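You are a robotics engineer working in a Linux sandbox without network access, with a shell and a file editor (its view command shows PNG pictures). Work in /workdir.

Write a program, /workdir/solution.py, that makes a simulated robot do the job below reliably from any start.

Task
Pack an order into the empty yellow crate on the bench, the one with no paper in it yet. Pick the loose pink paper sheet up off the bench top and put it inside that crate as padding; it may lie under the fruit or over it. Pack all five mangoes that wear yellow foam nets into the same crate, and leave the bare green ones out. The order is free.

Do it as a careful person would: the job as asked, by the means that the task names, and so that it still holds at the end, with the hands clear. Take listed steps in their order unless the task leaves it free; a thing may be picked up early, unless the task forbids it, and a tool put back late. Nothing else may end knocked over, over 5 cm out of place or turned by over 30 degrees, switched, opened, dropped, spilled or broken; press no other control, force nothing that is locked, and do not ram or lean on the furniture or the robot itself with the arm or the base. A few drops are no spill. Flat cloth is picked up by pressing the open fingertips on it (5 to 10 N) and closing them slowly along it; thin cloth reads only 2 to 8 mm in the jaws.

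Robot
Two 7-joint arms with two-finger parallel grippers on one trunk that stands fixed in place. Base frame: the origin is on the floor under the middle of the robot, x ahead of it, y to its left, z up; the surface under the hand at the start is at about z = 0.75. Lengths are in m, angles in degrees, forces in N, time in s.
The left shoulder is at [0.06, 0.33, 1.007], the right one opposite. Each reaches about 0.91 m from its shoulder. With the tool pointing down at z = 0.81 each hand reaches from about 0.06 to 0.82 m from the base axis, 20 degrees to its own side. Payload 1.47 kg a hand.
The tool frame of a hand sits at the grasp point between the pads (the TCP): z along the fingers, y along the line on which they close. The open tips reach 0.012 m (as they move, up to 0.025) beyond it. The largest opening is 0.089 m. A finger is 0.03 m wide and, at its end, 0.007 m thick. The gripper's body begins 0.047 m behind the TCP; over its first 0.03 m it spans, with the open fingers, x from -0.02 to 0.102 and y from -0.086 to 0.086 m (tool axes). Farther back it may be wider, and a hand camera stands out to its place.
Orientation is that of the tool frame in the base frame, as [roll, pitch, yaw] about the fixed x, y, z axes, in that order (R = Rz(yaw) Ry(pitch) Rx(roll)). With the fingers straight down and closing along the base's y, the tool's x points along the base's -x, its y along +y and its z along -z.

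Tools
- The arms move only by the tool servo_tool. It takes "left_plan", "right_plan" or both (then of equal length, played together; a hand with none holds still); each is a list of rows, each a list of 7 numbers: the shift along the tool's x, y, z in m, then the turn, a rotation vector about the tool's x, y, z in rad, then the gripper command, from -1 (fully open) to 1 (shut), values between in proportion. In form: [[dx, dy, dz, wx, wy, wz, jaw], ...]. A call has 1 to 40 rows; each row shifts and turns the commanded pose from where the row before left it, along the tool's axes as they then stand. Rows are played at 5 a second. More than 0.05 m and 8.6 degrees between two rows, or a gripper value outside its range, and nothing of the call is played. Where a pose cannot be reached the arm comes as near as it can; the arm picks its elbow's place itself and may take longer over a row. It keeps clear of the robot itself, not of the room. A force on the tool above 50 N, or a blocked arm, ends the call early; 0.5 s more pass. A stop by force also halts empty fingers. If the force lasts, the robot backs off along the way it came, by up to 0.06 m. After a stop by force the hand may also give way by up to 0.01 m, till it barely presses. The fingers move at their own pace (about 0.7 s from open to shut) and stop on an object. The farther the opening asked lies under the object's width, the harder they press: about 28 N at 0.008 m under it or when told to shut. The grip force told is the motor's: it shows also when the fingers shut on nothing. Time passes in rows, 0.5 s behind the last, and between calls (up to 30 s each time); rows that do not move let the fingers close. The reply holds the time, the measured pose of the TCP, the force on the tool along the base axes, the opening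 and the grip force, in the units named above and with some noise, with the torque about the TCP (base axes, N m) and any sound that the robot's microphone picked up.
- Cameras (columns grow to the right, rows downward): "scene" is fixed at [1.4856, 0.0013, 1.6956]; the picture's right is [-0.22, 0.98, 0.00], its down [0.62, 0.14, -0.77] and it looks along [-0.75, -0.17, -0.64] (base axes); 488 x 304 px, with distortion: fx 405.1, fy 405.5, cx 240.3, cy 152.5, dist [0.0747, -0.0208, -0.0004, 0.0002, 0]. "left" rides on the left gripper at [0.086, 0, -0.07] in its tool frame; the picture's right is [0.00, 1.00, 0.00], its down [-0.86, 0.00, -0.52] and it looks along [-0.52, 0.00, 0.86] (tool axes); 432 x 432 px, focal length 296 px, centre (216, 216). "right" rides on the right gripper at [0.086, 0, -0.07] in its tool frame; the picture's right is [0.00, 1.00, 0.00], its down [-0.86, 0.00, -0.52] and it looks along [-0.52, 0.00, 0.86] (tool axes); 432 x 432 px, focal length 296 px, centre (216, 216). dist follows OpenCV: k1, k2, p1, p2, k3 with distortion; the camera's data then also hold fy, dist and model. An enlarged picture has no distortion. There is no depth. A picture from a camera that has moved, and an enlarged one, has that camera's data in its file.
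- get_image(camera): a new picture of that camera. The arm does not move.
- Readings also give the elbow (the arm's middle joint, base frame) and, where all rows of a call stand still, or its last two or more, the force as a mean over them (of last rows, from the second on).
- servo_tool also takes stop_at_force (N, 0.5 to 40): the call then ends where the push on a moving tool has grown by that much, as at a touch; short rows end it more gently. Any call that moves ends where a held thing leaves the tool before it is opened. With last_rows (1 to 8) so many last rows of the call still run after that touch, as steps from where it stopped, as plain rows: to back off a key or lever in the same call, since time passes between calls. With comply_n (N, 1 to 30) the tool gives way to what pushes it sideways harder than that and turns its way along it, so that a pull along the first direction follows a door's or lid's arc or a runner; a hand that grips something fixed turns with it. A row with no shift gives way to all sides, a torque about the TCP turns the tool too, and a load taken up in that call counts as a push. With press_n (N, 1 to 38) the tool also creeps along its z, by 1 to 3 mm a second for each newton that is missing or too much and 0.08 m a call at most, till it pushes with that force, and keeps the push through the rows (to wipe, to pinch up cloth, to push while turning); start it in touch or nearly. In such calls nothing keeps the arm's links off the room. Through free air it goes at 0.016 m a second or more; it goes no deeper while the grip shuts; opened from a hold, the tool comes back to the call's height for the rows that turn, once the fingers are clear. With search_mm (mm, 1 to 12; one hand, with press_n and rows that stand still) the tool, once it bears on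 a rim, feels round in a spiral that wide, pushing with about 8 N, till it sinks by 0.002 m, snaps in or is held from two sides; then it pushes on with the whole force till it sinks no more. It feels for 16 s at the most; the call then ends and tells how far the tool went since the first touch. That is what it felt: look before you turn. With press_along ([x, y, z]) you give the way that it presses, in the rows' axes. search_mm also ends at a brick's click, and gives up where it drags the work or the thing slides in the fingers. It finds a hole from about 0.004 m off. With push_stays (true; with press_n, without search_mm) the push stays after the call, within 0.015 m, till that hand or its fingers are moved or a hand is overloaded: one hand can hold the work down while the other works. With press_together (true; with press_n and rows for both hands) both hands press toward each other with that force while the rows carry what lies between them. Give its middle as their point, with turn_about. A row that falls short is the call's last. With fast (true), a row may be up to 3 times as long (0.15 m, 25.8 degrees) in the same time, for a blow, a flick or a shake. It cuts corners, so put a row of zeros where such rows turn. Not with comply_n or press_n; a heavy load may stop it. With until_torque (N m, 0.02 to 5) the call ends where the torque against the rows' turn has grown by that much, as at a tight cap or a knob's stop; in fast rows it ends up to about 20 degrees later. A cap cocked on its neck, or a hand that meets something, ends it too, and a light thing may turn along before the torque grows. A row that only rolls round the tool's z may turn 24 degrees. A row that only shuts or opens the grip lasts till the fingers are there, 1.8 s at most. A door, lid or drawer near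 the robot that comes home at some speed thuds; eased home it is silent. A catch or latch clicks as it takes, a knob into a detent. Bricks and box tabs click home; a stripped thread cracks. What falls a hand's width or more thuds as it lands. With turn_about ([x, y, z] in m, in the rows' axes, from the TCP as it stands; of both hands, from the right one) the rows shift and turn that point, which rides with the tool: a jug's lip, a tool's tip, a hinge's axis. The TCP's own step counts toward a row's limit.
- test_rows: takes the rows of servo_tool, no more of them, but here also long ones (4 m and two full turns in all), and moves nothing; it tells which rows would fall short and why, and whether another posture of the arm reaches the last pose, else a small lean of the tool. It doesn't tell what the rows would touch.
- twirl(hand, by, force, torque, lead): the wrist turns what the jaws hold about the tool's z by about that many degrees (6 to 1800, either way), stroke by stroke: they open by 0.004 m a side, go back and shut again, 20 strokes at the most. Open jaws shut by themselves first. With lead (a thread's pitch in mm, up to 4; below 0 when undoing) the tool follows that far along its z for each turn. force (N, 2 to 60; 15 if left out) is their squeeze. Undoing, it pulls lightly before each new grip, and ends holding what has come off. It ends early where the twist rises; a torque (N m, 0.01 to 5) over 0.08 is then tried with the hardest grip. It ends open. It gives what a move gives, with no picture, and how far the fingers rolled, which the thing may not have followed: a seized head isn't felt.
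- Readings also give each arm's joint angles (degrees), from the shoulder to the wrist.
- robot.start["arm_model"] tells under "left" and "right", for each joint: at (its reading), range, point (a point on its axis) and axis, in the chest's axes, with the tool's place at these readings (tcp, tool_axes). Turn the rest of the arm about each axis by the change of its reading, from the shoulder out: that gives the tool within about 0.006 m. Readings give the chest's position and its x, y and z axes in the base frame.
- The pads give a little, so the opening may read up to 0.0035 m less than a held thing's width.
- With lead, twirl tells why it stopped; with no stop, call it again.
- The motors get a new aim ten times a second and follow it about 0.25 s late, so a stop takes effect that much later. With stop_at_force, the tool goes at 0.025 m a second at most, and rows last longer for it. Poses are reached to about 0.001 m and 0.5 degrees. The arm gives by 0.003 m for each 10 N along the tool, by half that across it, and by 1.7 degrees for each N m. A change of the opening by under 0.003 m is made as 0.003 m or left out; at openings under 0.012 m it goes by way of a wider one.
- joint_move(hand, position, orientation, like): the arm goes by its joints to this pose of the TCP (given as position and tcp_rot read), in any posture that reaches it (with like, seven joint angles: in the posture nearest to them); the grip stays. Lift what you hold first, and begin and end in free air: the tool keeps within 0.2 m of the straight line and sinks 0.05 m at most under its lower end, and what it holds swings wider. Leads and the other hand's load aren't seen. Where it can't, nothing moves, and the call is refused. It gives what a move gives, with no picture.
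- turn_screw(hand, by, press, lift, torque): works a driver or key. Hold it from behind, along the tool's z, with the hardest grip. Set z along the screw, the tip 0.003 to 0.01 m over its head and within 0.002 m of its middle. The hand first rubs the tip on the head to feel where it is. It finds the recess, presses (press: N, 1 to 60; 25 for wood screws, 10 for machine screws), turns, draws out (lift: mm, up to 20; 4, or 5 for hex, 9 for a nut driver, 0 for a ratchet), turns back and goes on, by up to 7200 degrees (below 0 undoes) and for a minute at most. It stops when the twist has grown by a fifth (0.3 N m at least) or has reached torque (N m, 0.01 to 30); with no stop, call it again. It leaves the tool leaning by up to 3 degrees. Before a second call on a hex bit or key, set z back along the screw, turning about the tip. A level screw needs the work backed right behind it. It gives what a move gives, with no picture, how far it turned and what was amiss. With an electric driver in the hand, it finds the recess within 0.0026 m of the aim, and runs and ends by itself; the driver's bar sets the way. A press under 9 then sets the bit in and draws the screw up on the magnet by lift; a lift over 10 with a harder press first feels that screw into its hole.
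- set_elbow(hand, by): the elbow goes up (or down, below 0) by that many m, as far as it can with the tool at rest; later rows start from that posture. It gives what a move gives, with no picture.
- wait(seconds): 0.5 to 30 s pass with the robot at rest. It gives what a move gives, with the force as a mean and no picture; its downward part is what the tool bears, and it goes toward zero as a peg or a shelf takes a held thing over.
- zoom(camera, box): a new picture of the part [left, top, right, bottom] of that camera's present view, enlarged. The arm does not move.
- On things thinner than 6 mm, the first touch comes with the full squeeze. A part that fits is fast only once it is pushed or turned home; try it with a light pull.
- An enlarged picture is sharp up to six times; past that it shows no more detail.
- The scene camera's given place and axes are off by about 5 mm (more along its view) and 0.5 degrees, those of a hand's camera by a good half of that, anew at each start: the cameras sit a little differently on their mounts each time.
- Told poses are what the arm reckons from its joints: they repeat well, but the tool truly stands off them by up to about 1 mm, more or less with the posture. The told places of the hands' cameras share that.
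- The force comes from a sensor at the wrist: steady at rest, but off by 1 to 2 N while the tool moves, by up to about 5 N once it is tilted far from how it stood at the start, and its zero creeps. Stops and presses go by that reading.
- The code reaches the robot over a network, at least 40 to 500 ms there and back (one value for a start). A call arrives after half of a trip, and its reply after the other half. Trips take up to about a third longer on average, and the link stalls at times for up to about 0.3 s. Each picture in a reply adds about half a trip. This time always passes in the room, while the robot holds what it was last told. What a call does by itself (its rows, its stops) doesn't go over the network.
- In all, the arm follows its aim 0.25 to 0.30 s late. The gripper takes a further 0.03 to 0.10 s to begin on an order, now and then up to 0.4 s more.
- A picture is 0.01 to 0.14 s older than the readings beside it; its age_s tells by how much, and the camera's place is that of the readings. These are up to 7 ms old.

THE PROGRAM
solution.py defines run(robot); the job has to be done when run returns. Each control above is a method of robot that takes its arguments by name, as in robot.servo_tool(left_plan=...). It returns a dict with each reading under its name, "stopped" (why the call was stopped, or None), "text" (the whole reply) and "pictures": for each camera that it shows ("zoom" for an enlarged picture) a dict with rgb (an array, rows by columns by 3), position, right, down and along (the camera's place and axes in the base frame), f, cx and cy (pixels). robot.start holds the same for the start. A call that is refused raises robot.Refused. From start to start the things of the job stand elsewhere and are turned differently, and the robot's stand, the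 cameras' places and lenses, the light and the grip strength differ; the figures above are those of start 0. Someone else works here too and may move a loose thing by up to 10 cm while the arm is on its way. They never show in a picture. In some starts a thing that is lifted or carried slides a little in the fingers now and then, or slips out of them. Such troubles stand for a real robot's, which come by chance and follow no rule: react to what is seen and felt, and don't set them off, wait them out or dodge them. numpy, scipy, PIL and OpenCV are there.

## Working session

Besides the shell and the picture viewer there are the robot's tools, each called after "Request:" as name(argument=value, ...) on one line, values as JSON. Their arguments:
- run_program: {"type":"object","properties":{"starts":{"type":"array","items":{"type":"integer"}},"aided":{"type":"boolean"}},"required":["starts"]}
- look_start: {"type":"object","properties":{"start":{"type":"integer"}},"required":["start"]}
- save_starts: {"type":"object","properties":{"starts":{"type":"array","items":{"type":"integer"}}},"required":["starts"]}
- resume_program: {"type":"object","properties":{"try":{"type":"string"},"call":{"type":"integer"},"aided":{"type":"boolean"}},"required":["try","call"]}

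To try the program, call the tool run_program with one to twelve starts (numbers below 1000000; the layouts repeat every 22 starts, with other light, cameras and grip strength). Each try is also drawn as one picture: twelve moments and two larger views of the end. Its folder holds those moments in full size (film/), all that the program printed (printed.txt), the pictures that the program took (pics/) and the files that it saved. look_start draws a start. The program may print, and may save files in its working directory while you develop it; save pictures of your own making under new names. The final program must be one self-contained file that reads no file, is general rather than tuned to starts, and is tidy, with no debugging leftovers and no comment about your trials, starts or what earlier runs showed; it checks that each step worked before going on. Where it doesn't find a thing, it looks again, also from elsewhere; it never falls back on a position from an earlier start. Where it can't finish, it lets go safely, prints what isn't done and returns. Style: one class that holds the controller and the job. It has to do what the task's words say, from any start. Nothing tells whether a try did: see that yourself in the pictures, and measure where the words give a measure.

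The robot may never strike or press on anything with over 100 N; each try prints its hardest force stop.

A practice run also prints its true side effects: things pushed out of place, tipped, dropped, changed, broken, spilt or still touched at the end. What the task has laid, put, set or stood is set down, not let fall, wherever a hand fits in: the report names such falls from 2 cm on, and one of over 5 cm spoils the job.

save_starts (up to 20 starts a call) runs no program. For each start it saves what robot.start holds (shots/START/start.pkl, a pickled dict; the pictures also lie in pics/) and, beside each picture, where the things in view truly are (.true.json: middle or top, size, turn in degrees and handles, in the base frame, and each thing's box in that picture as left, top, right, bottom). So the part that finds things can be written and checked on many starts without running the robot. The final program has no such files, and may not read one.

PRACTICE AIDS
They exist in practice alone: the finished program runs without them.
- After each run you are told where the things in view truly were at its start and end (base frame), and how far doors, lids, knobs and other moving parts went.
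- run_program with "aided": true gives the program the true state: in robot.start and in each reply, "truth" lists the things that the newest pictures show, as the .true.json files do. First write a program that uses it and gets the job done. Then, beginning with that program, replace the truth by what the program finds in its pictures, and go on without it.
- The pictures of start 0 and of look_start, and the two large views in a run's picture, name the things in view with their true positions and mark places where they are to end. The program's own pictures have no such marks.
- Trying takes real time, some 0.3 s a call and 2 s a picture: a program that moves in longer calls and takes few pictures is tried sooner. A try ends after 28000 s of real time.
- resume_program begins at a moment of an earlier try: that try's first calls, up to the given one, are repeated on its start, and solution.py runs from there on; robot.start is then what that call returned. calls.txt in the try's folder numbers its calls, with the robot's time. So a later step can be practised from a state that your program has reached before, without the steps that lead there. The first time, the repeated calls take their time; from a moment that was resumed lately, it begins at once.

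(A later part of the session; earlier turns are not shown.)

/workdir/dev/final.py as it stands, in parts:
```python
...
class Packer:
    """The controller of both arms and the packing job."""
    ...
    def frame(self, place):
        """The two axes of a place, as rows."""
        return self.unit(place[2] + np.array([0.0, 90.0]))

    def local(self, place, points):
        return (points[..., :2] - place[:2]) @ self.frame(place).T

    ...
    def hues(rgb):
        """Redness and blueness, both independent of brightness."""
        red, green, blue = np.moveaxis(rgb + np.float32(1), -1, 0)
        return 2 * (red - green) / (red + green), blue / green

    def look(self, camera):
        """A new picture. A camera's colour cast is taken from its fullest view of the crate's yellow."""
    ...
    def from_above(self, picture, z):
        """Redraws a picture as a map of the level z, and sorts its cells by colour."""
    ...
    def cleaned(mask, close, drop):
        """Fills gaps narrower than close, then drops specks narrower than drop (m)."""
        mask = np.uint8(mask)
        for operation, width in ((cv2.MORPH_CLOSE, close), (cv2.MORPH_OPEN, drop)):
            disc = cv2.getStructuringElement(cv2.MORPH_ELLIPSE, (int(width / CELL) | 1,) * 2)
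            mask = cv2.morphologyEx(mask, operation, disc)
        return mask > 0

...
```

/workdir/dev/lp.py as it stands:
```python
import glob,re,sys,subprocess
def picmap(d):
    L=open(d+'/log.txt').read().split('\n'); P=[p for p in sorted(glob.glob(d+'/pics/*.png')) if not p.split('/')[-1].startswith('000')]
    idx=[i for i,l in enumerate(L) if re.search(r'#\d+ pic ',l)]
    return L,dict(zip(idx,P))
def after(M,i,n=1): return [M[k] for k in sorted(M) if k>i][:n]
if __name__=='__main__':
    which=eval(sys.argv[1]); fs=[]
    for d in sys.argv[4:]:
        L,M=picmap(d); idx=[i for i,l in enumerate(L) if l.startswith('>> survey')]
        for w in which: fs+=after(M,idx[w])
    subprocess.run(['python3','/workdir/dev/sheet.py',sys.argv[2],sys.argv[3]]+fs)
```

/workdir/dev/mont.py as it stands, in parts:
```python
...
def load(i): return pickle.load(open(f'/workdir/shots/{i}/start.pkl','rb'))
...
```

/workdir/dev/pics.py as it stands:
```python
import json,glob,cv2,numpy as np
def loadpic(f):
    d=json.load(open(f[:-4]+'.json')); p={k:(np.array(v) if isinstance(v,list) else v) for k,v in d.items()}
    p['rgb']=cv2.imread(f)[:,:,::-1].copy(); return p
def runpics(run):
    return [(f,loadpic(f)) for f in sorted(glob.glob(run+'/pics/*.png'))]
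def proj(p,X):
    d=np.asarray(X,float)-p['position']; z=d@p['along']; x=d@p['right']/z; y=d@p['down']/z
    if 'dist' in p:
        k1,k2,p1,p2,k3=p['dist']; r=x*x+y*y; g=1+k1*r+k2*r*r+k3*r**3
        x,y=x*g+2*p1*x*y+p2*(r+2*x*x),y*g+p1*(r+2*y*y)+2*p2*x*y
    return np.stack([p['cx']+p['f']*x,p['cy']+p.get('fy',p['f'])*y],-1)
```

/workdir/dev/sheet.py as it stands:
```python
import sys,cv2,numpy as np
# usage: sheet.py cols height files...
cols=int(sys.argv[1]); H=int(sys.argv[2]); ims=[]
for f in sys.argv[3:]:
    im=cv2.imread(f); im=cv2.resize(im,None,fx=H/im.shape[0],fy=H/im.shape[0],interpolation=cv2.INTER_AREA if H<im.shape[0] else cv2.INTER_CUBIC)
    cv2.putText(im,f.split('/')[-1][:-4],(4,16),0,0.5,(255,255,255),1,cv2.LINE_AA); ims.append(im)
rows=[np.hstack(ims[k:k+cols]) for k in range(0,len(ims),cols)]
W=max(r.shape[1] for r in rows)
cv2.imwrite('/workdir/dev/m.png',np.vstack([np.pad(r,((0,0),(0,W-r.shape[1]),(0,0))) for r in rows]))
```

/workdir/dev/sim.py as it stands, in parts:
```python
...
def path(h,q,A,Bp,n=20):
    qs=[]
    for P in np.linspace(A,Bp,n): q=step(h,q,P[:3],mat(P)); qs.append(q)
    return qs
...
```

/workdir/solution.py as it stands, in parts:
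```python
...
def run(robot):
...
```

Request:
resume_program(try="010_start22", call=126)

```text
start 22: the program ran to its end; ended at 479 s after 178 calls; force stops 0; side effects: none; picture: runs/011_start22/film.png
truly, at the start (base frame, m): pink paper sheet middle [0.44, -0.1, 0.751], its own corners [[0.286, 0.122, 0.75], [0.294, -0.328, 0.75], [0.594, -0.322, 0.75], [0.586, 0.127, 0.75]], 100% lying open; crate marked MEDIUM middle [0.8, -0.1, 0.825], turned -90.0 degrees; sleeved mango middle [0.337, 0.346, 0.782], turned -163.0 degrees; sleeved mango middle [0.442, 0.193, 0.781], turned -1.0 degrees; sleeved mango middle [0.594, 0.277, 0.782], turned -92.0 degrees; sleeved mango middle [0.548, -0.507, 0.782], turned -28.0 degrees; sleeved mango middle [0.58, -0.74, 0.779], turned 154.0 degrees
truly, at the end (base frame, m): pink paper sheet middle [0.795, -0.1, 0.784], its own corners [[0.659, 0.12, 0.777], [0.686, -0.32, 0.859], [0.911, -0.289, 0.872], [0.913, 0.128, 0.778]], 85% lying open; crate marked MEDIUM middle [0.8, -0.1, 0.825], turned -90.0 degrees; sleeved mango middle [0.738, 0.044, 0.792], turned 133.0 degrees; sleeved mango middle [0.852, 0.042, 0.789], turned -44.0 degrees; sleeved mango middle [0.779, -0.078, 0.79], turned -52.0 degrees; sleeved mango middle [0.55, -0.51, 0.782], turned -28.0 degrees; sleeved mango middle [0.58, -0.74, 0.779], turned 154.0 degrees; foam sleeve middle [0.74, -0.434, 0.758], its own corners [[0.676, -0.41, 0.759], [0.68, -0.468, 0.76], [0.804, -0.459, 0.757], [0.8, -0.402, 0.76]], 100% lying open; foam sleeve middle [0.76, -0.51, 0.77], its own corners [[0.71, -0.557, 0.773], [0.763, -0.578, 0.775], [0.811, -0.464, 0.766], [0.758, -0.442, 0.771]], 100% lying open; foam sleeve middle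 [0.745, -0.587, 0.758], its own corners [[0.688, -0.548, 0.757], [0.679, -0.605, 0.761], [0.802, -0.626, 0.758], [0.811, -0.569, 0.759]], 100% lying open; foam sleeve middle [0.765, -0.511, 0.757], its own corners [[0.704, -0.48, 0.76], [0.701, -0.537, 0.756], [0.826, -0.543, 0.76], [0.829, -0.485, 0.757]], 100% lying open; foam sleeve middle [0.775, -0.659, 0.757], its own corners [[0.715, -0.626, 0.76], [0.71, -0.684, 0.755], [0.835, -0.691, 0.76], [0.839, -0.634, 0.758]], 100% lying open; medium green mango middle [0.756, -0.741, 0.778], turned -12.0 degrees; mango stalk middle [0.87, -0.43, 0.753], turned -70.0 degrees; large green mango middle [0.771, -0.844, 0.781], turned 9.0 degrees; fruit scale tare button middle [0.884, -0.755, 0.769], slid to -0.0 (shut 0.0, open 0.002)
truly, parts that move: fruit scale tare button slides from 0 (shut) to 2 (open) mm: -0 at the start, -0 to -0 on the way, -0 at the end
73.0 72.8/0.2(0) 72.8/0.3(0) 72.8/0.3(0) 72.8/0.1(0)
72.0 72.1/0.2(1) 72.1/0.4(1) 72.1/0.0(1) 72.1/0.2(1)
71.0 71.2/0.3(0) 71.2/1.2(1) 71.2/0.3(1) 71.2/0.6(1)
70.0 70.4/0.7(0) 70.4/0.7(1) 70.4/0.6(0) 70.4/1.6(0)
69.0 67.2/16.8(2) 69.5/2.1(1) 69.5/1.4(1) 69.5/1.7(1)
68.0 67.7/5.1(0) 69.2/1.9(0) 69.2/2.4(0) 69.2/2.5(1)
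67.0 68.3/3.8(1) 68.3/3.3(1) 68.3/3.2(1) 68.3/3.7(1)
66.0 68.3/3.9(2) 68.3/4.4(2) 68.3/4.1(1) 68.3/4.1(2)
65.0 67.2/6.4(3) 67.2/6.2(3) 67.2/7.1(2) 67.2/6.9(2)
64.0 67.2/7.4(3) 67.2/7.1(3) 67.2/7.4(2) 67.2/6.9(2)
63.0 66.5/8.9(0) 66.5/8.9(0) 66.5/9.2(1) 66.5/9.8(0)
62.0 66.0/12.2(2) 66.0/11.2(2) 66.0/11.2(2) 66.0/11.5(2)
61.0 65.6/13.9(1) 65.6/13.8(0) 65.6/13.3(0) 65.6/13.6(0)
73.0 73.3/0.1(1) 73.3/0.0(0) 73.3/0.1(0) 73.3/0.2(0)
72.0 72.4/0.1(1) 72.4/0.0(0) 72.4/0.1(0) 72.4/0.1(0)
71.0 71.2/0.0(0) 71.2/0.1(0) 71.2/0.1(0) 71.2/0.1(0)
70.0 70.4/0.7(0) 70.4/0.8(0) 70.4/1.2(1) 70.4/1.2(1)
69.0 65.6/14.2(11) 70.0/1.2(2) 70.0/1.1(2) 70.0/1.1(2)
68.0 68.9/2.6(2) 69.2/2.7(2) 69.2/3.1(2) 69.2/3.2(2)
67.0 68.3/3.8(1) 68.3/3.2(1) 68.3/2.9(1) 68.3/3.5(1)
66.0 68.0/4.1(2) 68.0/4.3(2) 68.0/4.2(2) 68.0/3.9(2)
65.0 67.7/6.1(2) 67.7/5.5(2) 67.7/5.7(2) 67.7/5.7(2)
64.0 67.2/7.1(3) 67.2/6.5(2) 67.2/7.3(2) 67.2/7.5(2)
63.0 66.5/9.9(2) 66.5/9.8(3) 66.5/9.6(2) 66.5/9.1(2)
62.0 66.0/11.8(3) 66.0/11.7(3) 66.0/11.5(3) 66.0/11.2(3)
61.0 65.6/13.5(2) 65.6/13.6(2) 65.6/13.2(3) 65.6/12.8(3)
steps 77.2/0.1(0) 74.0/0.1(0) 71.2/0.0(1) 68.9/2.7(1) 66.8/7.4(1)
steps 76.3/0.0(1) 73.6/0.0(1) 70.7/0.5(0) 68.3/4.1(1) 66.8/8.2(3)
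steps 76.3/0.0(0) 73.6/0.2(0) 70.7/0.1(0) 68.0/4.2(1) 66.5/7.9(1)
steps 76.3/0.1(0) 73.3/0.0(1) 70.0/1.1(0) 67.7/4.0(1) 66.5/8.7(0)
steps 75.1/0.1(1) 72.1/0.0(1) 69.5/1.2(0) 67.7/4.6(1) 66.0/10.2(1)
steps 75.7/0.0(1) 71.6/0.1(1) 69.2/1.8(1) 67.7/5.2(2) 66.0/10.9(2)
steps 74.8/0.0(1) 71.6/0.1(1) 66.8/15.5(1) 67.2/5.8(0) 66.0/11.4(1)
steps 74.5/0.0(0) 71.2/0.1(0) 68.9/3.1(0) 67.2/5.8(1)
```

```bash
cd /workdir; sed -n '95,170p' runs/010_start3/log.txt | cut -c1-220 | sed 's/ q \[.*//' | paste -sd' ' | sed 's/   #/\n#/g' | sed 's/  */ /g' | cut -c1-330; ls runs/010_start3/film; cat runs/010_start3/printed.txt | head -8
```

```text
>> pack_mango [left, {place=[ 0.374 0.193 173.432] netted=True whole=True quality=1.792}] 
#38 servo_tool t=100.1 l [0.3597, 0.1948, 0.9743] F [-0.2, -0.3, -0.4] gap 0.0888 0.0 
#39 pic left << sight [{place=[ 0.374 0.192 173.626] netted=True whole=True quality=1.841}, True] 
#40 servo_tool t=103.0 l [0.3592, 0.1939, 0.8647] F [-0.2, -0.4, 0.2] gap 0.0888 0.0 
#41 pic left << sight [{place=[ 0.374 0.192 173.469] netted=True whole=True quality=1.776}, True] 
#42 servo_tool t=105.0 l [0.3614, 0.1932, 0.8504] F [-0.1, -0.2, 0.2] gap 0.0888 0.0 
#43 servo_tool t=108.9 {'stop_at_force': 6} l [0.374, 0.1918, 0.7811] F [-0.2, -0.4, 0.5] gap 0.0888 0.0 << reach_for_mango [{place=[ 0.374 0.192 173.469] netted=True whole=True quality=1.776}, {hand=left pose=[ 0.374 0.192 0.781 -6.531 9.935 -1.137] pitch=10.000 room=0.018 reachable=True cost=0.005}] 
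#44 servo_tool t=110.5 l [0.374, 0.1916, 0.7812] F [-0.6, -1.1, 0.4] gap 0.0768 0.4 
#45 servo_tool t=111.9 l [0.3739, 0.1913, 0.7812] F [-0.7, -1.4, 0.6] gap 0.0744 0.8 
#46 servo_tool t=113.3 l [0.3737, 0.1912, 0.7814] F [-0.7, -1.1, 0.7] gap 0.0716 0.3 
#47 servo_tool t=114.7 l [0.3737, 0.1909, 0.7814] F [-0.9, -1.4, 0.6] gap 0.068 0.7 
#48 servo_tool t=116.3 l [0.3738, 0.191, 0.7816] F [0.1, 0.4, 1.0] gap 0.066 4.1 
#49 servo_tool t=117.9 l [0.3739, 0.1908, 0.7816] F [-1.4, 0.6, 4.2] gap 0.0644 8.8 << plan_slot {hand=left pose=[ 0.692 -0.076 0.792 -45.552 12.605 -12.85 ] cost=1.450} 
#50 servo_tool t=123.8 l [0.3582, 0.1952, 0.8641] F [-0.3, -0.2, -2.9] gap 0.064 7.5 
#51 servo_tool t=125.5 l [0.3603, 0.1939, 0.975] F [-0.4, -0.3, -3.1] gap 0.064 7.8 
#52 servo_tool t=128.2 l [0.5259, 0.0579, 0.9762] F [-2.1, 0.3, -1.0] gap 0.064 8.1 
#53 servo_tool t=130.7 l [0.6903, -0.075, 0.9762] F [-4.2, 2.0, 2.1] gap 0.0644 8.5 
#54 pic scene << track_crate False 
#55 servo_tool t=133.0 {'stop_at_force': 4} stopped in row 3 (left hand): the force on the tool changed by as much as was asked; the commanded pose now lies on the row's line l [0.6905, -0.0758, 0.9747] F [-2.1, -0.1, -1.6] gap 0.064 7.7 << set_down False << plan_slot {hand=left pose=[ 0.817 0.01 0.792 -23.052 31.285 -13.313] co
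#56 servo_tool t=137.3 l [0.8186, 0.0105, 0.9757] F [-0.2, -0.9, -3.2] gap 0.064 7.8 
#57 pic scene << track_crate False 
#58 servo_tool t=142.5 {'stop_at_force': 4} stopped in row 17 (left hand): the force on the tool changed by as much as was asked; the commanded pose now lies on the row's lin l [0.8184, 0.0114, 0.8999] F [-0.7, -0.8, -3.6] gap 0.064 7.6 
#59 servo_tool t=144.2 {'stop_at_force': 4} stopped in row 4 (left hand): the force on the tool changed by as much as was asked; the commanded pose now lies on the row's line l [0.818, 0.0106, 0.8971] F [0.0, -0.9, -2.6] gap 0.064 7.9 
#60 servo_tool t=146.1 l [0.8171, 0.0099, 0.9746] F [-0.4, -0.7, -2.6] gap 0.064 8.4 << set_down False << plan_slot {hand=left pose=[ 0.741 -0.127 0.792 -23.052 31.285 -13.313] cost=2.975} 
#61 servo_tool t=150.8 l [0.7416, -0.1256, 0.9748] F [-0.1, -0.6, -2.6] gap 0.064 7.3 
#62 pic scene << track_crate False 
#63 servo_tool t=154.0 {'stop_at_force': 4} stopped in row 7 (left hand): the force on the tool changed by as much as was asked; the commanded pose now lies on the row's line l [0.7421, -0.1256, 0.951] F [-0.3, -0.6, -3.1] gap 0.064 8.4 
#64 servo_tool t=155.9 {'stop_at_force': 4} stopped in row 4 (left hand): the force on the tool changed by as much as was asked; the commanded pose now lies on the row's line l [0.7421, -0.1254, 0.9496] F [1.4, 0.0, -1.3] gap 0.064 8.2 
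#65 servo_tool t=158.1 l [0.7417, -0.1264, 0.9759] F [-0.2, -0.6, -2.9] gap 0.064 7.7 << set_down False << plan_slot {hand=left pose=[ 0.692 -0.014 0.792 -23.052 9.201 -3.916] cost=0.094} >> set_on_bench [left] 
#66 servo_tool t=162.3 l [0.5669, -0.0888, 0.9745] F [-0.2, -0.4, -3.0] gap 0.064 8.1 
#67 servo_tool t=164.7 l [0.394, -0.0507, 0.9753] F [-0.2, -0.6, -3.0] gap 0.064 7.9 
#68 servo_tool t=167.1 l [0.3946, -0.0524, 0.8424] F [-0.1, -0.5, -2.8] gap 0.064 8.6 
#69 servo_tool t=170.5 {'stop_at_force': 4} stopped in row 12 (left hand): the force on the tool changed by as much as was asked; the commanded pose now lies on the row's lin l [0.3935, -0.0511, 0.7932] F [-0.3, -0.5, -2.0] gap 0.064 7.8 
#70 servo_tool t=172.0 {'stop_at_force': 4} stopped in row 3 (left hand): the force on the tool changed by as much as was asked; the commanded pose now lies on the row's line l [0.3937, -0.0507, 0.7916] F [-0.2, -0.3, -2.6] gap 0.064 7.7
00_0s.png
01_32s.png
02_62s.png
03_95s.png
04_131s.png
05_162s.png
06_224s.png
07_261s.png
08_336s.png
09_449s.png
10_498s.png
11_554s.png
Trying again: the left hand fell short (stopped in row 1 (left hand): the held thing left the tool; the commanded pose is now the measured one).
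Trying again: the place on the bench isn't free.
Trying again: the place on the bench isn't free.
Trying again: the place on the bench isn't free.
Trying again: the place on the bench isn't free.
Trying again: the place on the bench isn't free.
Trying again: the place on the bench isn't free.
Trying again: the place on the bench isn't free.
```

```bash
cd /workdir; python3 - <<'E'
import sys; sys.path.insert(0,'dev')
from lp import picmap
import subprocess
L,M=picmap('runs/010_start3')
fs=[M[i] for i in sorted(M) if 80<i<135]
print([(i,L[i].strip()) for i in sorted(M) if 80<i<135])
subprocess.run(['python3','dev/sheet.py','4','380',*fs[-8:],'runs/010_start3/film/03_95s.png','runs/010_start3/film/04_131s.png','runs/010_start3/film/05_162s.png'])
E
```

```text
[(82, '#35 pic scene'), (83, '#36 pic left'), (84, '#37 pic right'), (97, '#39 pic left'), (101, '#41 pic left'), (129, '#54 pic scene')]
```

View /workdir/dev/m.png

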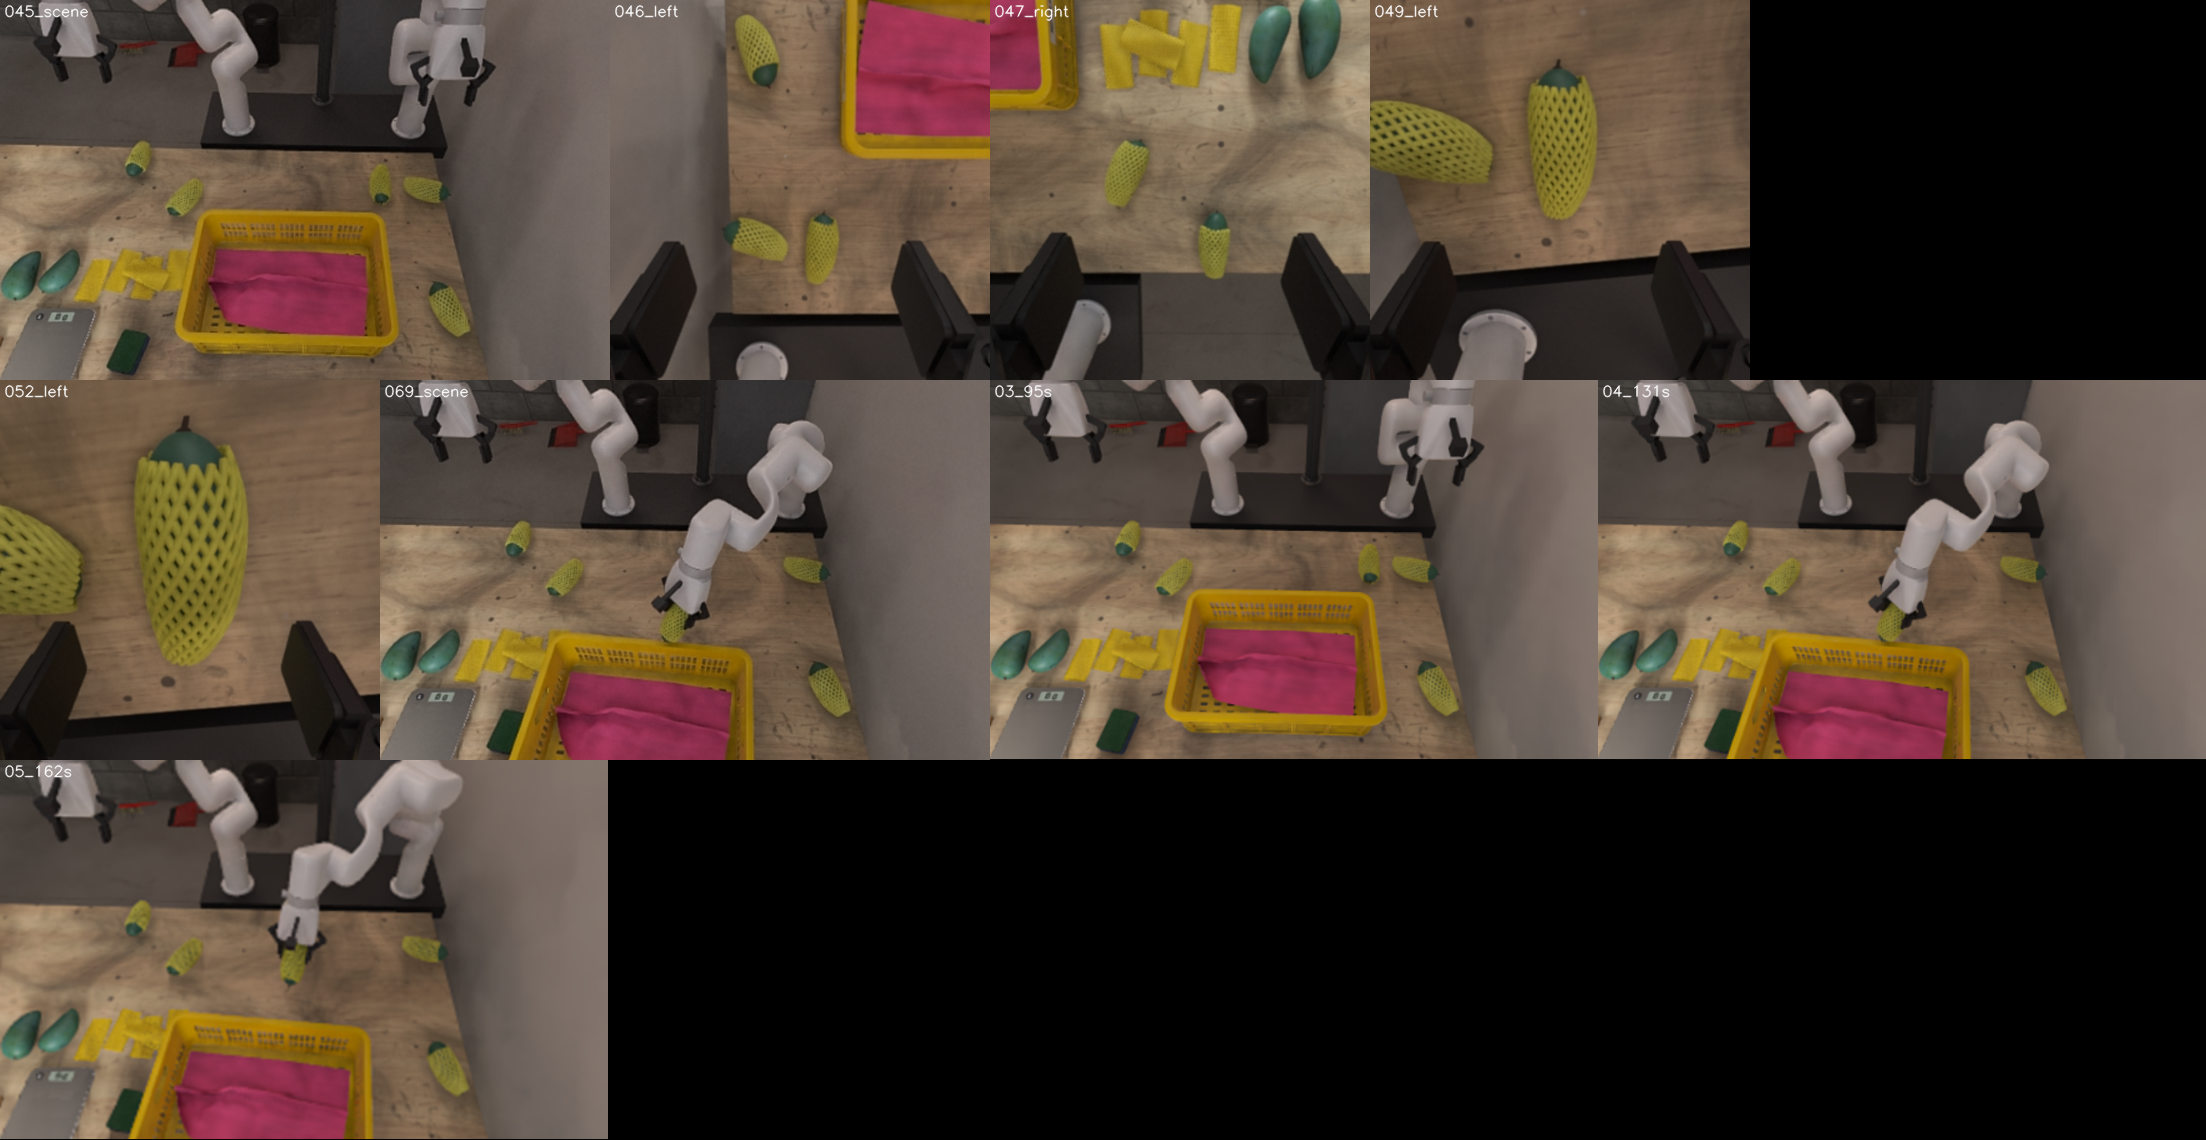

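```bash
cd /workdir; cat > dev/t5.py <<'E'
import sys,re,glob,pickle,numpy as np,cv2
sys.path.insert(0,'/workdir/dev')
from pics import loadpic
from lp import picmap
import final as F
class R: start={}
data=[]
for d in sorted(glob.glob('runs/010_start*')+glob.glob('runs/009_start*')):
    L,M=picmap(d); k=F.Packer(R())
    class RR:
        def get_image(s,camera): return {'pictures':{camera:s.p}}
    k.robot=RR(); last=None; first=None
    for i,l in enumerate(L):
        if i in M:
            k.robot.p=loadpic(M[i]); first=last; last=k.look(l.split()[-1]); fn=M[i]
        if l.startswith('<< reach_for_mango'):
            pl=np.array(re.search(r'place=\[(.*?)\]',l)[1].split(),float); pose=np.array(re.search(r'pose=\[(.*?)\]',l)[1].split(),float)
            j=i+1; G=[]; ok=True
            while not L[j].startswith('<< plan_slot') and not L[j].startswith('!!'):
                m=re.search(r'gap (\S+) (\S+)',L[j]); ok&='left the tool' not in L[j]
                if m: G.append((float(m[1])*1e3,float(m[2])))
                j+=1
            if G[-1][1]-G[-2][1]>10: ok=False
            data.append(dict(run=d,line=i,pic=last,pic0=first,cast=dict(k.cast),place=pl,pose=pose,G=G,ok=ok,file=fn))
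pickle.dump(data,open('dev/grasps.pkl','wb')); print(len(data))
E
python3 dev/t5.py
cat > dev/t6.py <<'E'
import sys,pickle,numpy as np,cv2
sys.path.insert(0,'/workdir/dev')
import final as F
from scipy import ndimage
class R: start={}
k=F.Packer(R()); out=[]; ims=[]
for g in pickle.load(open('dev/grasps.pkl','rb')):
    k.cast=g['cast']; a=k.from_above(g['pic'],F.FRUIT_Z)
    m=ndimage.binary_fill_holes(k.cleaned(a.net|a.green,.008,.015))
    loc=k.local(g['place'],F.GRID); own=m&(np.linalg.norm(loc/(F.MANGO+[.025,.012]),axis=-1)<1)
    side=k.local(g['place'],a.eye)[1]; c=np.cos(np.arctan2(side,a.eye[2]-F.FRUIT_Z))
    wt=np.clip((0.015-np.abs(loc[...,0]))/0.005+.5,0,1)
    w=(own*wt).sum()*F.CELL**2/0.03*c*1e3
    gap,f=g['G'][-1]; g10=gap+(f-10)*.22
    gr=k.cleaned(a.green,.003,.01)&own; stem=loc[gr,0].mean()*1e3 if gr.any() else np.nan
    s=loc[own,0]; ends=np.percentile(s,[0.3,99.7])*1e3
    out.append((w,g10,g['ok']))
    print(g['run'][5:],g['line'],'w %.1f g10 %.1f d %.1f'%(w,g10,w-g10),'' if g['ok'] else '!','cos %.2f stem %.0f n %d ends'%(c,stem,gr.sum()),ends.round())
o=np.array(out); o=o[o[:,2]>0]; d=o[:,0]-o[:,1]; print(d.mean(),d.std(),np.polyfit(o[:,0],o[:,1],1))
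E
python3 dev/t6.py
```

```text
94
009_start0 106 w 69.2 g10 63.7 d 5.6  cos 1.00 stem -68 n 56 ends [-74.  85.]
009_start0 169 w 74.7 g10 64.0 d 10.7  cos 1.00 stem -71 n 53 ends [-77.  86.]
009_start0 230 w 80.2 g10 67.9 d 12.3  cos 1.00 stem 74 n 96 ends [-81.  82.]
009_start0 293 w 76.8 g10 66.0 d 10.9  cos 1.00 stem -56 n 226 ends [-72.  79.]
009_start0 354 w 77.6 g10 66.5 d 11.0  cos 1.00 stem nan n 0 ends [-74.  82.]
009_start0 423 w 70.5 g10 61.4 d 9.1  cos 1.00 stem 72 n 67 ends [-79.  79.]
009_start1 104 w 78.3 g10 66.0 d 12.3  cos 1.00 stem -57 n 238 ends [-74.  80.]
009_start1 167 w 79.1 g10 64.0 d 15.1  cos 1.00 stem -72 n 70 ends [-79.  89.]
009_start1 229 w 76.6 g10 63.6 d 12.9  cos 1.00 stem -73 n 60 ends [-79.  88.]
009_start1 290 w 81.6 g10 67.8 d 13.8  cos 1.00 stem -57 n 280 ends [-75.  83.]
009_start1 350 w 80.5 g10 67.0 d 13.6  cos 1.00 stem -58 n 250 ends [-77.  81.]
009_start1 409 w 71.9 g10 61.5 d 10.5  cos 1.00 stem 73 n 60 ends [-79.  79.]
009_start1 474 w 78.4 g10 66.7 d 11.8  cos 1.00 stem nan n 0 ends [-76.  85.]
009_start10 109 w 66.6 g10 62.2 d 4.4  cos 1.00 stem nan n 0 ends [-79.  80.]
009_start10 176 w 75.8 g10 66.0 d 9.8  cos 1.00 stem -55 n 204 ends [-70.  75.]
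009_start10 240 w 74.9 g10 66.0 d 8.9  cos 1.00 stem -53 n 218 ends [-69.  76.]
009_start10 301 w 77.6 g10 67.5 d 10.1  cos 1.00 stem -53 n 342 ends [-75.  81.]
009_start10 361 w 76.7 g10 68.1 d 8.6  cos 1.00 stem -54 n 257 ends [-72.  78.]
009_start10 418 w 74.0 g10 66.2 d 7.8  cos 1.00 stem nan n 0 ends [-84.  76.]
009_start10 477 w 66.5 g10 61.4 d 5.1  cos 1.00 stem -59 n 219 ends [-77.  79.]
009_start9 104 w 77.2 g10 67.5 d 9.6  cos 1.00 stem 73 n 47 ends [-78.  77.]
009_start9 178 w 76.0 g10 63.7 d 12.3  cos 1.00 stem -72 n 80 ends [-79.  87.]
009_start9 242 w 78.4 g10 67.5 d 10.9  cos 0.95 stem nan n 0 ends [-80.  76.]
009_start9 304 w 71.0 g10 67.0 d 4.1  cos 1.00 stem nan n 0 ends [-69.  68.]
009_start9 363 w 65.3 g10 61.3 d 4.0  cos 1.00 stem -58 n 178 ends [-74.  75.]
009_start9 428 w 71.2 g10 66.5 d 4.6  cos 1.00 stem nan n 0 ends [-71.  76.]
010_start2 108 w 79.5 g10 67.6 d 11.9  cos 1.00 stem -57 n 271 ends [-76.  82.]
010_start2 169 w 80.7 g10 67.6 d 13.2  cos 1.00 stem -56 n 266 ends [-74.  81.]
010_start2 229 w 76.1 g10 63.9 d 12.2  cos 1.00 stem nan n 0 ends [-88.  82.]
010_start2 294 w 77.9 g10 65.5 d 12.4  cos 1.00 stem -60 n 209 ends [-76.  79.]
010_start2 357 w 78.0 g10 66.5 d 11.5  cos 1.00 stem nan n 0 ends [-84.  79.]
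010_start2 417 w 71.5 g10 61.3 d 10.2  cos 1.00 stem -62 n 214 ends [-80.  81.]
010_start22 106 w 67.8 g10 63.9 d 3.9  cos 1.00 stem -68 n 50 ends [-73.  85.]
010_start22 172 w 80.4 g10 67.7 d 12.7 ! cos 1.00 stem 74 n 71 ends [-79.  80.]
010_start22 238 w 77.9 g10 65.8 d 12.1  cos 1.00 stem -56 n 203 ends [-71.  77.]
010_start22 302 w 72.7 g10 68.1 d 4.6 ! cos 1.00 stem nan n 0 ends [-72.  79.]
010_start22 348 w 66.9 g10 61.6 d 5.3  cos 1.00 stem 69 n 60 ends [-75.  76.]
010_start22 416 w 71.7 g10 67.1 d 4.6  cos 1.00 stem nan n 0 ends [-73.  81.]
010_start23 461 w 75.4 g10 65.9 d 9.6  cos 1.00 stem -55 n 218 ends [-71.  76.]
010_start23 524 w 72.8 g10 63.6 d 9.2  cos 1.00 stem -69 n 58 ends [-75.  86.]
010_start23 591 w 77.4 g10 67.9 d 9.5  cos 1.00 stem -55 n 243 ends [-73.  79.]
010_start23 655 w 68.1 g10 67.3 d 0.8  cos 1.00 stem -52 n 221 ends [-69.  76.]
010_start23 715 w 69.3 g10 61.5 d 7.8  cos 1.00 stem 72 n 56 ends [-77.  78.]
010_start23 779 w 75.8 g10 67.8 d 8.0 ! cos 1.00 stem nan n 0 ends [-74.  82.]
010_start3 107 w 70.6 g10 64.1 d 6.5  cos 1.00 stem -68 n 50 ends [-73.  84.]
010_start3 217 w 74.3 g10 63.5 d 10.8  cos 1.00 stem -71 n 67 ends [-76.  87.]
010_start3 282 w 77.1 g10 70.3 d 6.8 ! cos 1.00 stem 54 n 274 ends [-79.  73.]
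010_start3 326 w 73.8 g10 66.1 d 7.7  cos 1.00 stem 66 n 60 ends [-73.  72.]
010_start3 393 w 76.7 g10 65.8 d 10.9  cos 1.00 stem 70 n 37 ends [-75.  74.]
010_start31 106 w 77.1 g10 67.5 d 9.6  cos 1.00 stem 73 n 40 ends [-77.  76.]
010_start31 165 w 76.4 g10 63.3 d 13.1  cos 1.00 stem -71 n 66 ends [-77.  86.]
010_start31 228 w 78.2 g10 67.5 d 10.7  cos 0.97 stem 70 n 42 ends [-77.  74.]
010_start31 294 w 78.4 g10 67.5 d 10.9  cos 1.00 stem nan n 0 ends [-75.  75.]
010_start31 358 w 71.8 g10 61.3 d 10.5  cos 1.00 stem -63 n 215 ends [-81.  82.]
010_start31 428 w 79.5 g10 66.6 d 12.9  cos 1.00 stem nan n 0 ends [-77.  84.]
010_start32 110 w 69.9 g10 62.9 d 7.1 ! cos 1.00 stem nan n 0 ends [-83.  78.]
010_start32 176 w 75.9 g10 66.1 d 9.8  cos 1.00 stem -55 n 217 ends [-71.  75.]
010_start32 237 w 74.7 g10 66.3 d 8.4  cos 1.00 stem -54 n 209 ends [-69.  75.]
010_start32 299 w 79.3 g10 67.9 d 11.4 ! cos 0.99 stem -56 n 310 ends [-76.  82.]
010_start32 362 w 76.4 g10 67.7 d 8.7 ! cos 1.00 stem -54 n 247 ends [-72.  76.]
010_start32 428 w 76.0 g10 66.6 d 9.5  cos 1.00 stem nan n 0 ends [-81.  76.]
010_start32 492 w 69.6 g10 61.3 d 8.3  cos 1.00 stem -60 n 199 ends [-76.  77.]
010_start4 459 w 66.2 g10 56.2 d 10.0 ! cos 1.00 stem nan n 0 ends [-83.  78.]
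010_start4 527 w 76.3 g10 65.8 d 10.5 ! cos 1.00 stem 56 n 247 ends [-78.  74.]
010_start4 592 w 65.6 g10 65.5 d 0.1  cos 1.00 stem -53 n 209 ends [-69.  76.]
010_start4 652 w 74.9 g10 66.0 d 8.9  cos 1.00 stem -54 n 205 ends [-70.  75.]
010_start4 717 w 65.9 g10 65.7 d 0.3  cos 1.00 stem -52 n 182 ends [-67.  75.]
010_start4 781 w 69.5 g10 60.3 d 9.2  cos 1.00 stem 72 n 48 ends [-77.  77.]
010_start4 847 w 75.5 g10 65.8 d 9.8 ! cos 1.00 stem nan n 0 ends [-83.  79.]
010_start5 134 w 69.2 g10 63.7 d 5.5  cos 1.00 stem -69 n 60 ends [-75.  85.]
010_start5 202 w 81.6 g10 67.5 d 14.1  cos 1.00 stem 73 n 60 ends [-80.  79.]
010_start5 263 w 77.2 g10 67.9 d 9.3 ! cos 1.00 stem 69 n 46 ends [-75.  74.]
010_start5 323 w 78.5 g10 66.2 d 12.3  cos 1.00 stem 70 n 42 ends [-78.  74.]
010_start5 386 w 74.5 g10 66.0 d 8.6  cos 1.00 stem nan n 0 ends [-74.  71.]
010_start5 452 w 67.2 g10 61.5 d 5.6  cos 1.00 stem -60 n 184 ends [-76.  76.]
010_start5 520 w 74.5 g10 66.5 d 8.0  cos 1.00 stem nan n 0 ends [-71.  79.]
010_start6 110 w 69.6 g10 63.4 d 6.2  cos 1.00 stem -70 n 50 ends [-75.  85.]
010_start6 176 w 77.3 g10 66.7 d 10.6 ! cos 1.00 stem -70 n 84 ends [-78.  78.]
010_start6 244 w 75.0 g10 65.9 d 9.1  cos 1.00 stem -67 n 78 ends [-74.  75.]
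010_start6 313 w 75.8 g10 65.4 d 10.4  cos 1.00 stem 69 n 41 ends [-76.  74.]
010_start6 378 w 70.5 g10 61.6 d 8.9  cos 1.00 stem -62 n 211 ends [-79.  80.]
010_start6 453 w 76.4 g10 66.1 d 10.2  cos 1.00 stem nan n 0 ends [-85.  80.]
010_start7 123 w 72.4 g10 60.4 d 12.0 ! cos 1.00 stem -70 n 57 ends [-75.  86.]
010_start7 192 w 77.9 g10 66.0 d 11.8  cos 1.00 stem 71 n 24 ends [-76.  75.]
010_start7 256 w 80.5 g10 67.3 d 13.2  cos 1.00 stem -57 n 298 ends [-76.  82.]
010_start7 321 w 72.2 g10 60.3 d 12.0 ! cos 1.00 stem -64 n 203 ends [-81.  81.]
010_start7 391 w 77.9 g10 64.5 d 13.4 ! cos 1.00 stem nan n 0 ends [-85.  82.]
010_start8 106 w 79.1 g10 67.4 d 11.7  cos 1.00 stem -55 n 262 ends [-74.  78.]
010_start8 171 w 76.4 g10 63.5 d 12.9  cos 1.00 stem -70 n 70 ends [-78.  87.]
010_start8 233 w 75.8 g10 63.5 d 12.4  cos 1.00 stem -72 n 62 ends [-78.  87.]
010_start8 297 w 77.7 g10 66.1 d 11.5  cos 1.00 stem -59 n 200 ends [-74.  77.]
010_start8 357 w 76.5 g10 66.2 d 10.3  cos 1.00 stem -56 n 228 ends [-73.  78.]
010_start8 419 w 70.8 g10 61.4 d 9.5  cos 1.00 stem 73 n 55 ends [-78.  79.]
010_start8 487 w 77.4 g10 66.4 d 11.1  cos 1.00 stem nan n 0 ends [-87.  86.]
9.433553330994334 3.1980979362218647 [ 0.34477246 39.43338877]
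```

```bash
cd /workdir; cat > dev/t7.py <<'E'
import sys,pickle,numpy as np,cv2
sys.path.insert(0,'/workdir/dev')
import final as F
from pics import proj
from scipy import ndimage
class R: start={}
k=F.Packer(R()); ims=[]
G=pickle.load(open('dev/grasps.pkl','rb'))
for g in G:
    if (g['run'][5:],g['line']) not in [('010_start4',592),('010_start23',655),('009_start9',304),('009_start1',167),('009_start0',106),('010_start5',202),('009_start10',477),('010_start7',321)]: continue
    p=g['pic']; pl=g['place']; fr=k.frame(pl)
    s,t=np.meshgrid(np.arange(-110,111,.7)/1e3,np.arange(-60,61,.7)/1e3,indexing='ij')
    P=np.dstack([pl[:2]+s[...,None]*fr[0]+t[...,None]*fr[1],np.full(s.shape,F.FRUIT_Z)])
    uv=np.float32(proj(p,P)); im=cv2.remap(p['rgb'],uv[...,0],uv[...,1],cv2.INTER_LINEAR)
    red,blue=k.hues(cv2.GaussianBlur(np.float32(im),(0,0),1.5))
    gray=lambda x:np.repeat(np.uint8(np.clip(x,0,1)*255)[...,None],3,2)
    ims.append(np.vstack([np.uint8(np.clip(im[...,::-1]*1.5,0,255)),gray(red*2+.3),gray(blue)]))
cv2.imwrite('dev/m.png',np.hstack(ims))
E
python3 dev/t7.py
```

```text
(no output)
```

View /workdir/dev/m.png

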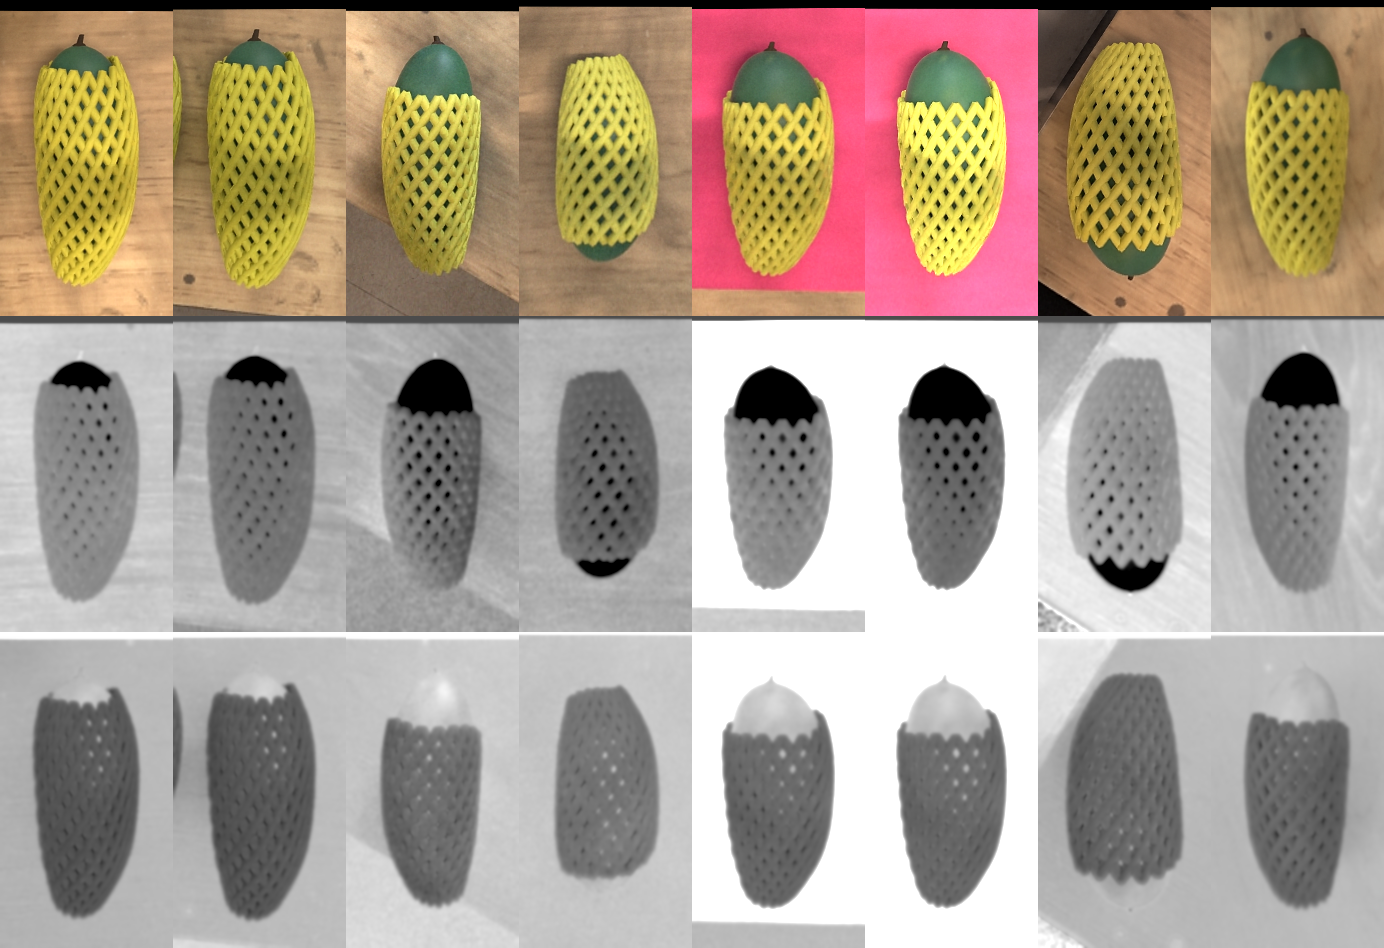

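```bash
cd /workdir; cat > dev/t8.py <<'E'
import sys,pickle,numpy as np,cv2
sys.path.insert(0,'/workdir/dev')
import final as F
from pics import proj
from scipy import ndimage
class R: start={}
k=F.Packer(R()); out=[]
G=pickle.load(open('dev/grasps.pkl','rb'))
for g in G:
    p=g['pic']; pl=g['place']; fr=k.frame(pl)
    c=np.r_[pl[:2],F.FRUIT_Z]; u=np.r_[fr[0],0]; v=np.cross(u,c-p['position']); v/=np.linalg.norm(v)
    s,t=np.meshgrid(np.arange(-12,13,1)/1e3,np.arange(-55,55.1,.5)/1e3,indexing='ij')
    P=c+s[...,None]*u+t[...,None]*v
    uv=np.float32(proj(p,P)); im=cv2.remap(np.float32(p['rgb']),uv[...,0],uv[...,1],cv2.INTER_LINEAR)
    blue=k.hues(im)[1]
    prof=np.median(np.minimum(blue,0.75),0); d=ndimage.gaussian_filter1d(prof,2,order=1); T=t[0]
    hi=T[np.argmax(d*(T>.022))]; lo=T[np.argmax(-d*(T<-.022))]
    w=(hi-lo)*1e3
    gap,f=g['G'][-1]; g10=gap+(f-10)*.22
    out.append((w,g10,g['ok'],(hi+lo)*500,np.linalg.norm(c-p['position']),g['pose'][3]))
    if abs(w-g10-8.5)>2.5: print(g['run'][5:],g['line'],'w %.1f g10 %.1f d %.1f off %.1f'%(w,g10,w-g10,(hi+lo)*500),'' if g['ok'] else '!')
o=np.array(out); o=o[o[:,2]>0]; d=o[:,0]-o[:,1]; print(d.mean(),d.std(),np.polyfit(o[:,0],o[:,1],1),'off',o[:,3].std(),np.abs(o[:,3]).max())
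im=np.full((400,500,3),255,np.uint8)
for w,g10,*_ in o: cv2.circle(im,(int((w-60)*20),int(400-(g10-55)*20)),3,(0,0,0),1)
cv2.imwrite('dev/m.png',im)
for lo,hi in((60,62.5),(62.5,65),(65,67),(67,70)):
    m=(o[:,1]>lo)&(o[:,1]<=hi); print(lo,hi,np.sort(o[m,0]).round(1))
E
python3 dev/t8.py
```

```text
009_start1 104 w 77.5 g10 66.0 d 11.5 off -0.8 
009_start1 290 w 79.5 g10 67.8 d 11.7 off 1.8 
009_start1 350 w 78.5 g10 67.0 d 11.5 off 1.3 
009_start9 104 w 79.0 g10 67.5 d 11.5 off -1.5 
009_start9 304 w 71.5 g10 67.0 d 4.5 off 1.2 
009_start9 363 w 65.5 g10 61.3 d 4.2 off -1.3 
009_start9 428 w 71.5 g10 66.5 d 5.0 off -0.7 
010_start2 108 w 80.0 g10 67.6 d 12.4 off 2.0 
010_start2 169 w 79.0 g10 67.6 d 11.4 off 1.0 
010_start2 294 w 78.0 g10 65.5 d 12.5 off -1.0 
010_start22 302 w 73.0 g10 68.1 d 4.9 off -1.0 !
010_start22 348 w 67.0 g10 61.6 d 5.4 off 0.0 
010_start22 416 w 72.5 g10 67.1 d 5.4 off -0.8 
010_start31 428 w 78.0 g10 66.6 d 11.4 off -0.5 
010_start32 492 w 67.0 g10 61.3 d 5.7 off -0.5 
010_start4 459 w 71.5 g10 56.2 d 15.3 off -0.7 !
010_start5 202 w 79.0 g10 67.5 d 11.5 off -0.5 
010_start5 452 w 67.0 g10 61.5 d 5.5 off -1.0 
010_start7 123 w 73.0 g10 60.4 d 12.6 off 0.5 !
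010_start7 256 w 78.5 g10 67.3 d 11.2 off 1.8 
010_start7 391 w 78.5 g10 64.5 d 14.0 off 0.8 !
010_start8 487 w 77.5 g10 66.4 d 11.1 off 0.8 
8.99901265822785 1.8197923340536033 [ 0.56069472 23.5735272 ] off 1.340465389461024 2.749999999999999
60 62.5 [65.5 67.  67.  67.  68.  68.5 68.5 69.  70.  70.  70.  70.5 70.5 71. ]
62.5 65 [71.  71.5 71.5 72.  72.5 72.5 72.5 72.5 73.  73.5 73.5 73.5 73.5 74.5
 74.5]
65 67 [71.5 71.5 73.5 73.5 73.5 73.5 73.5 74.  74.  74.  74.  74.5 74.5 75.
 75.  75.5 75.5 75.5 75.5 75.5 76.  76.5 76.5 76.5 76.5 77.  77.  77.
 77.5 77.5 78.  78.  78.5]
67 70 [72.5 75.5 76.  76.  76.5 77.  77.5 77.5 78.  78.  78.  78.5 79.  79.
 79.  79.5 80. ]
```

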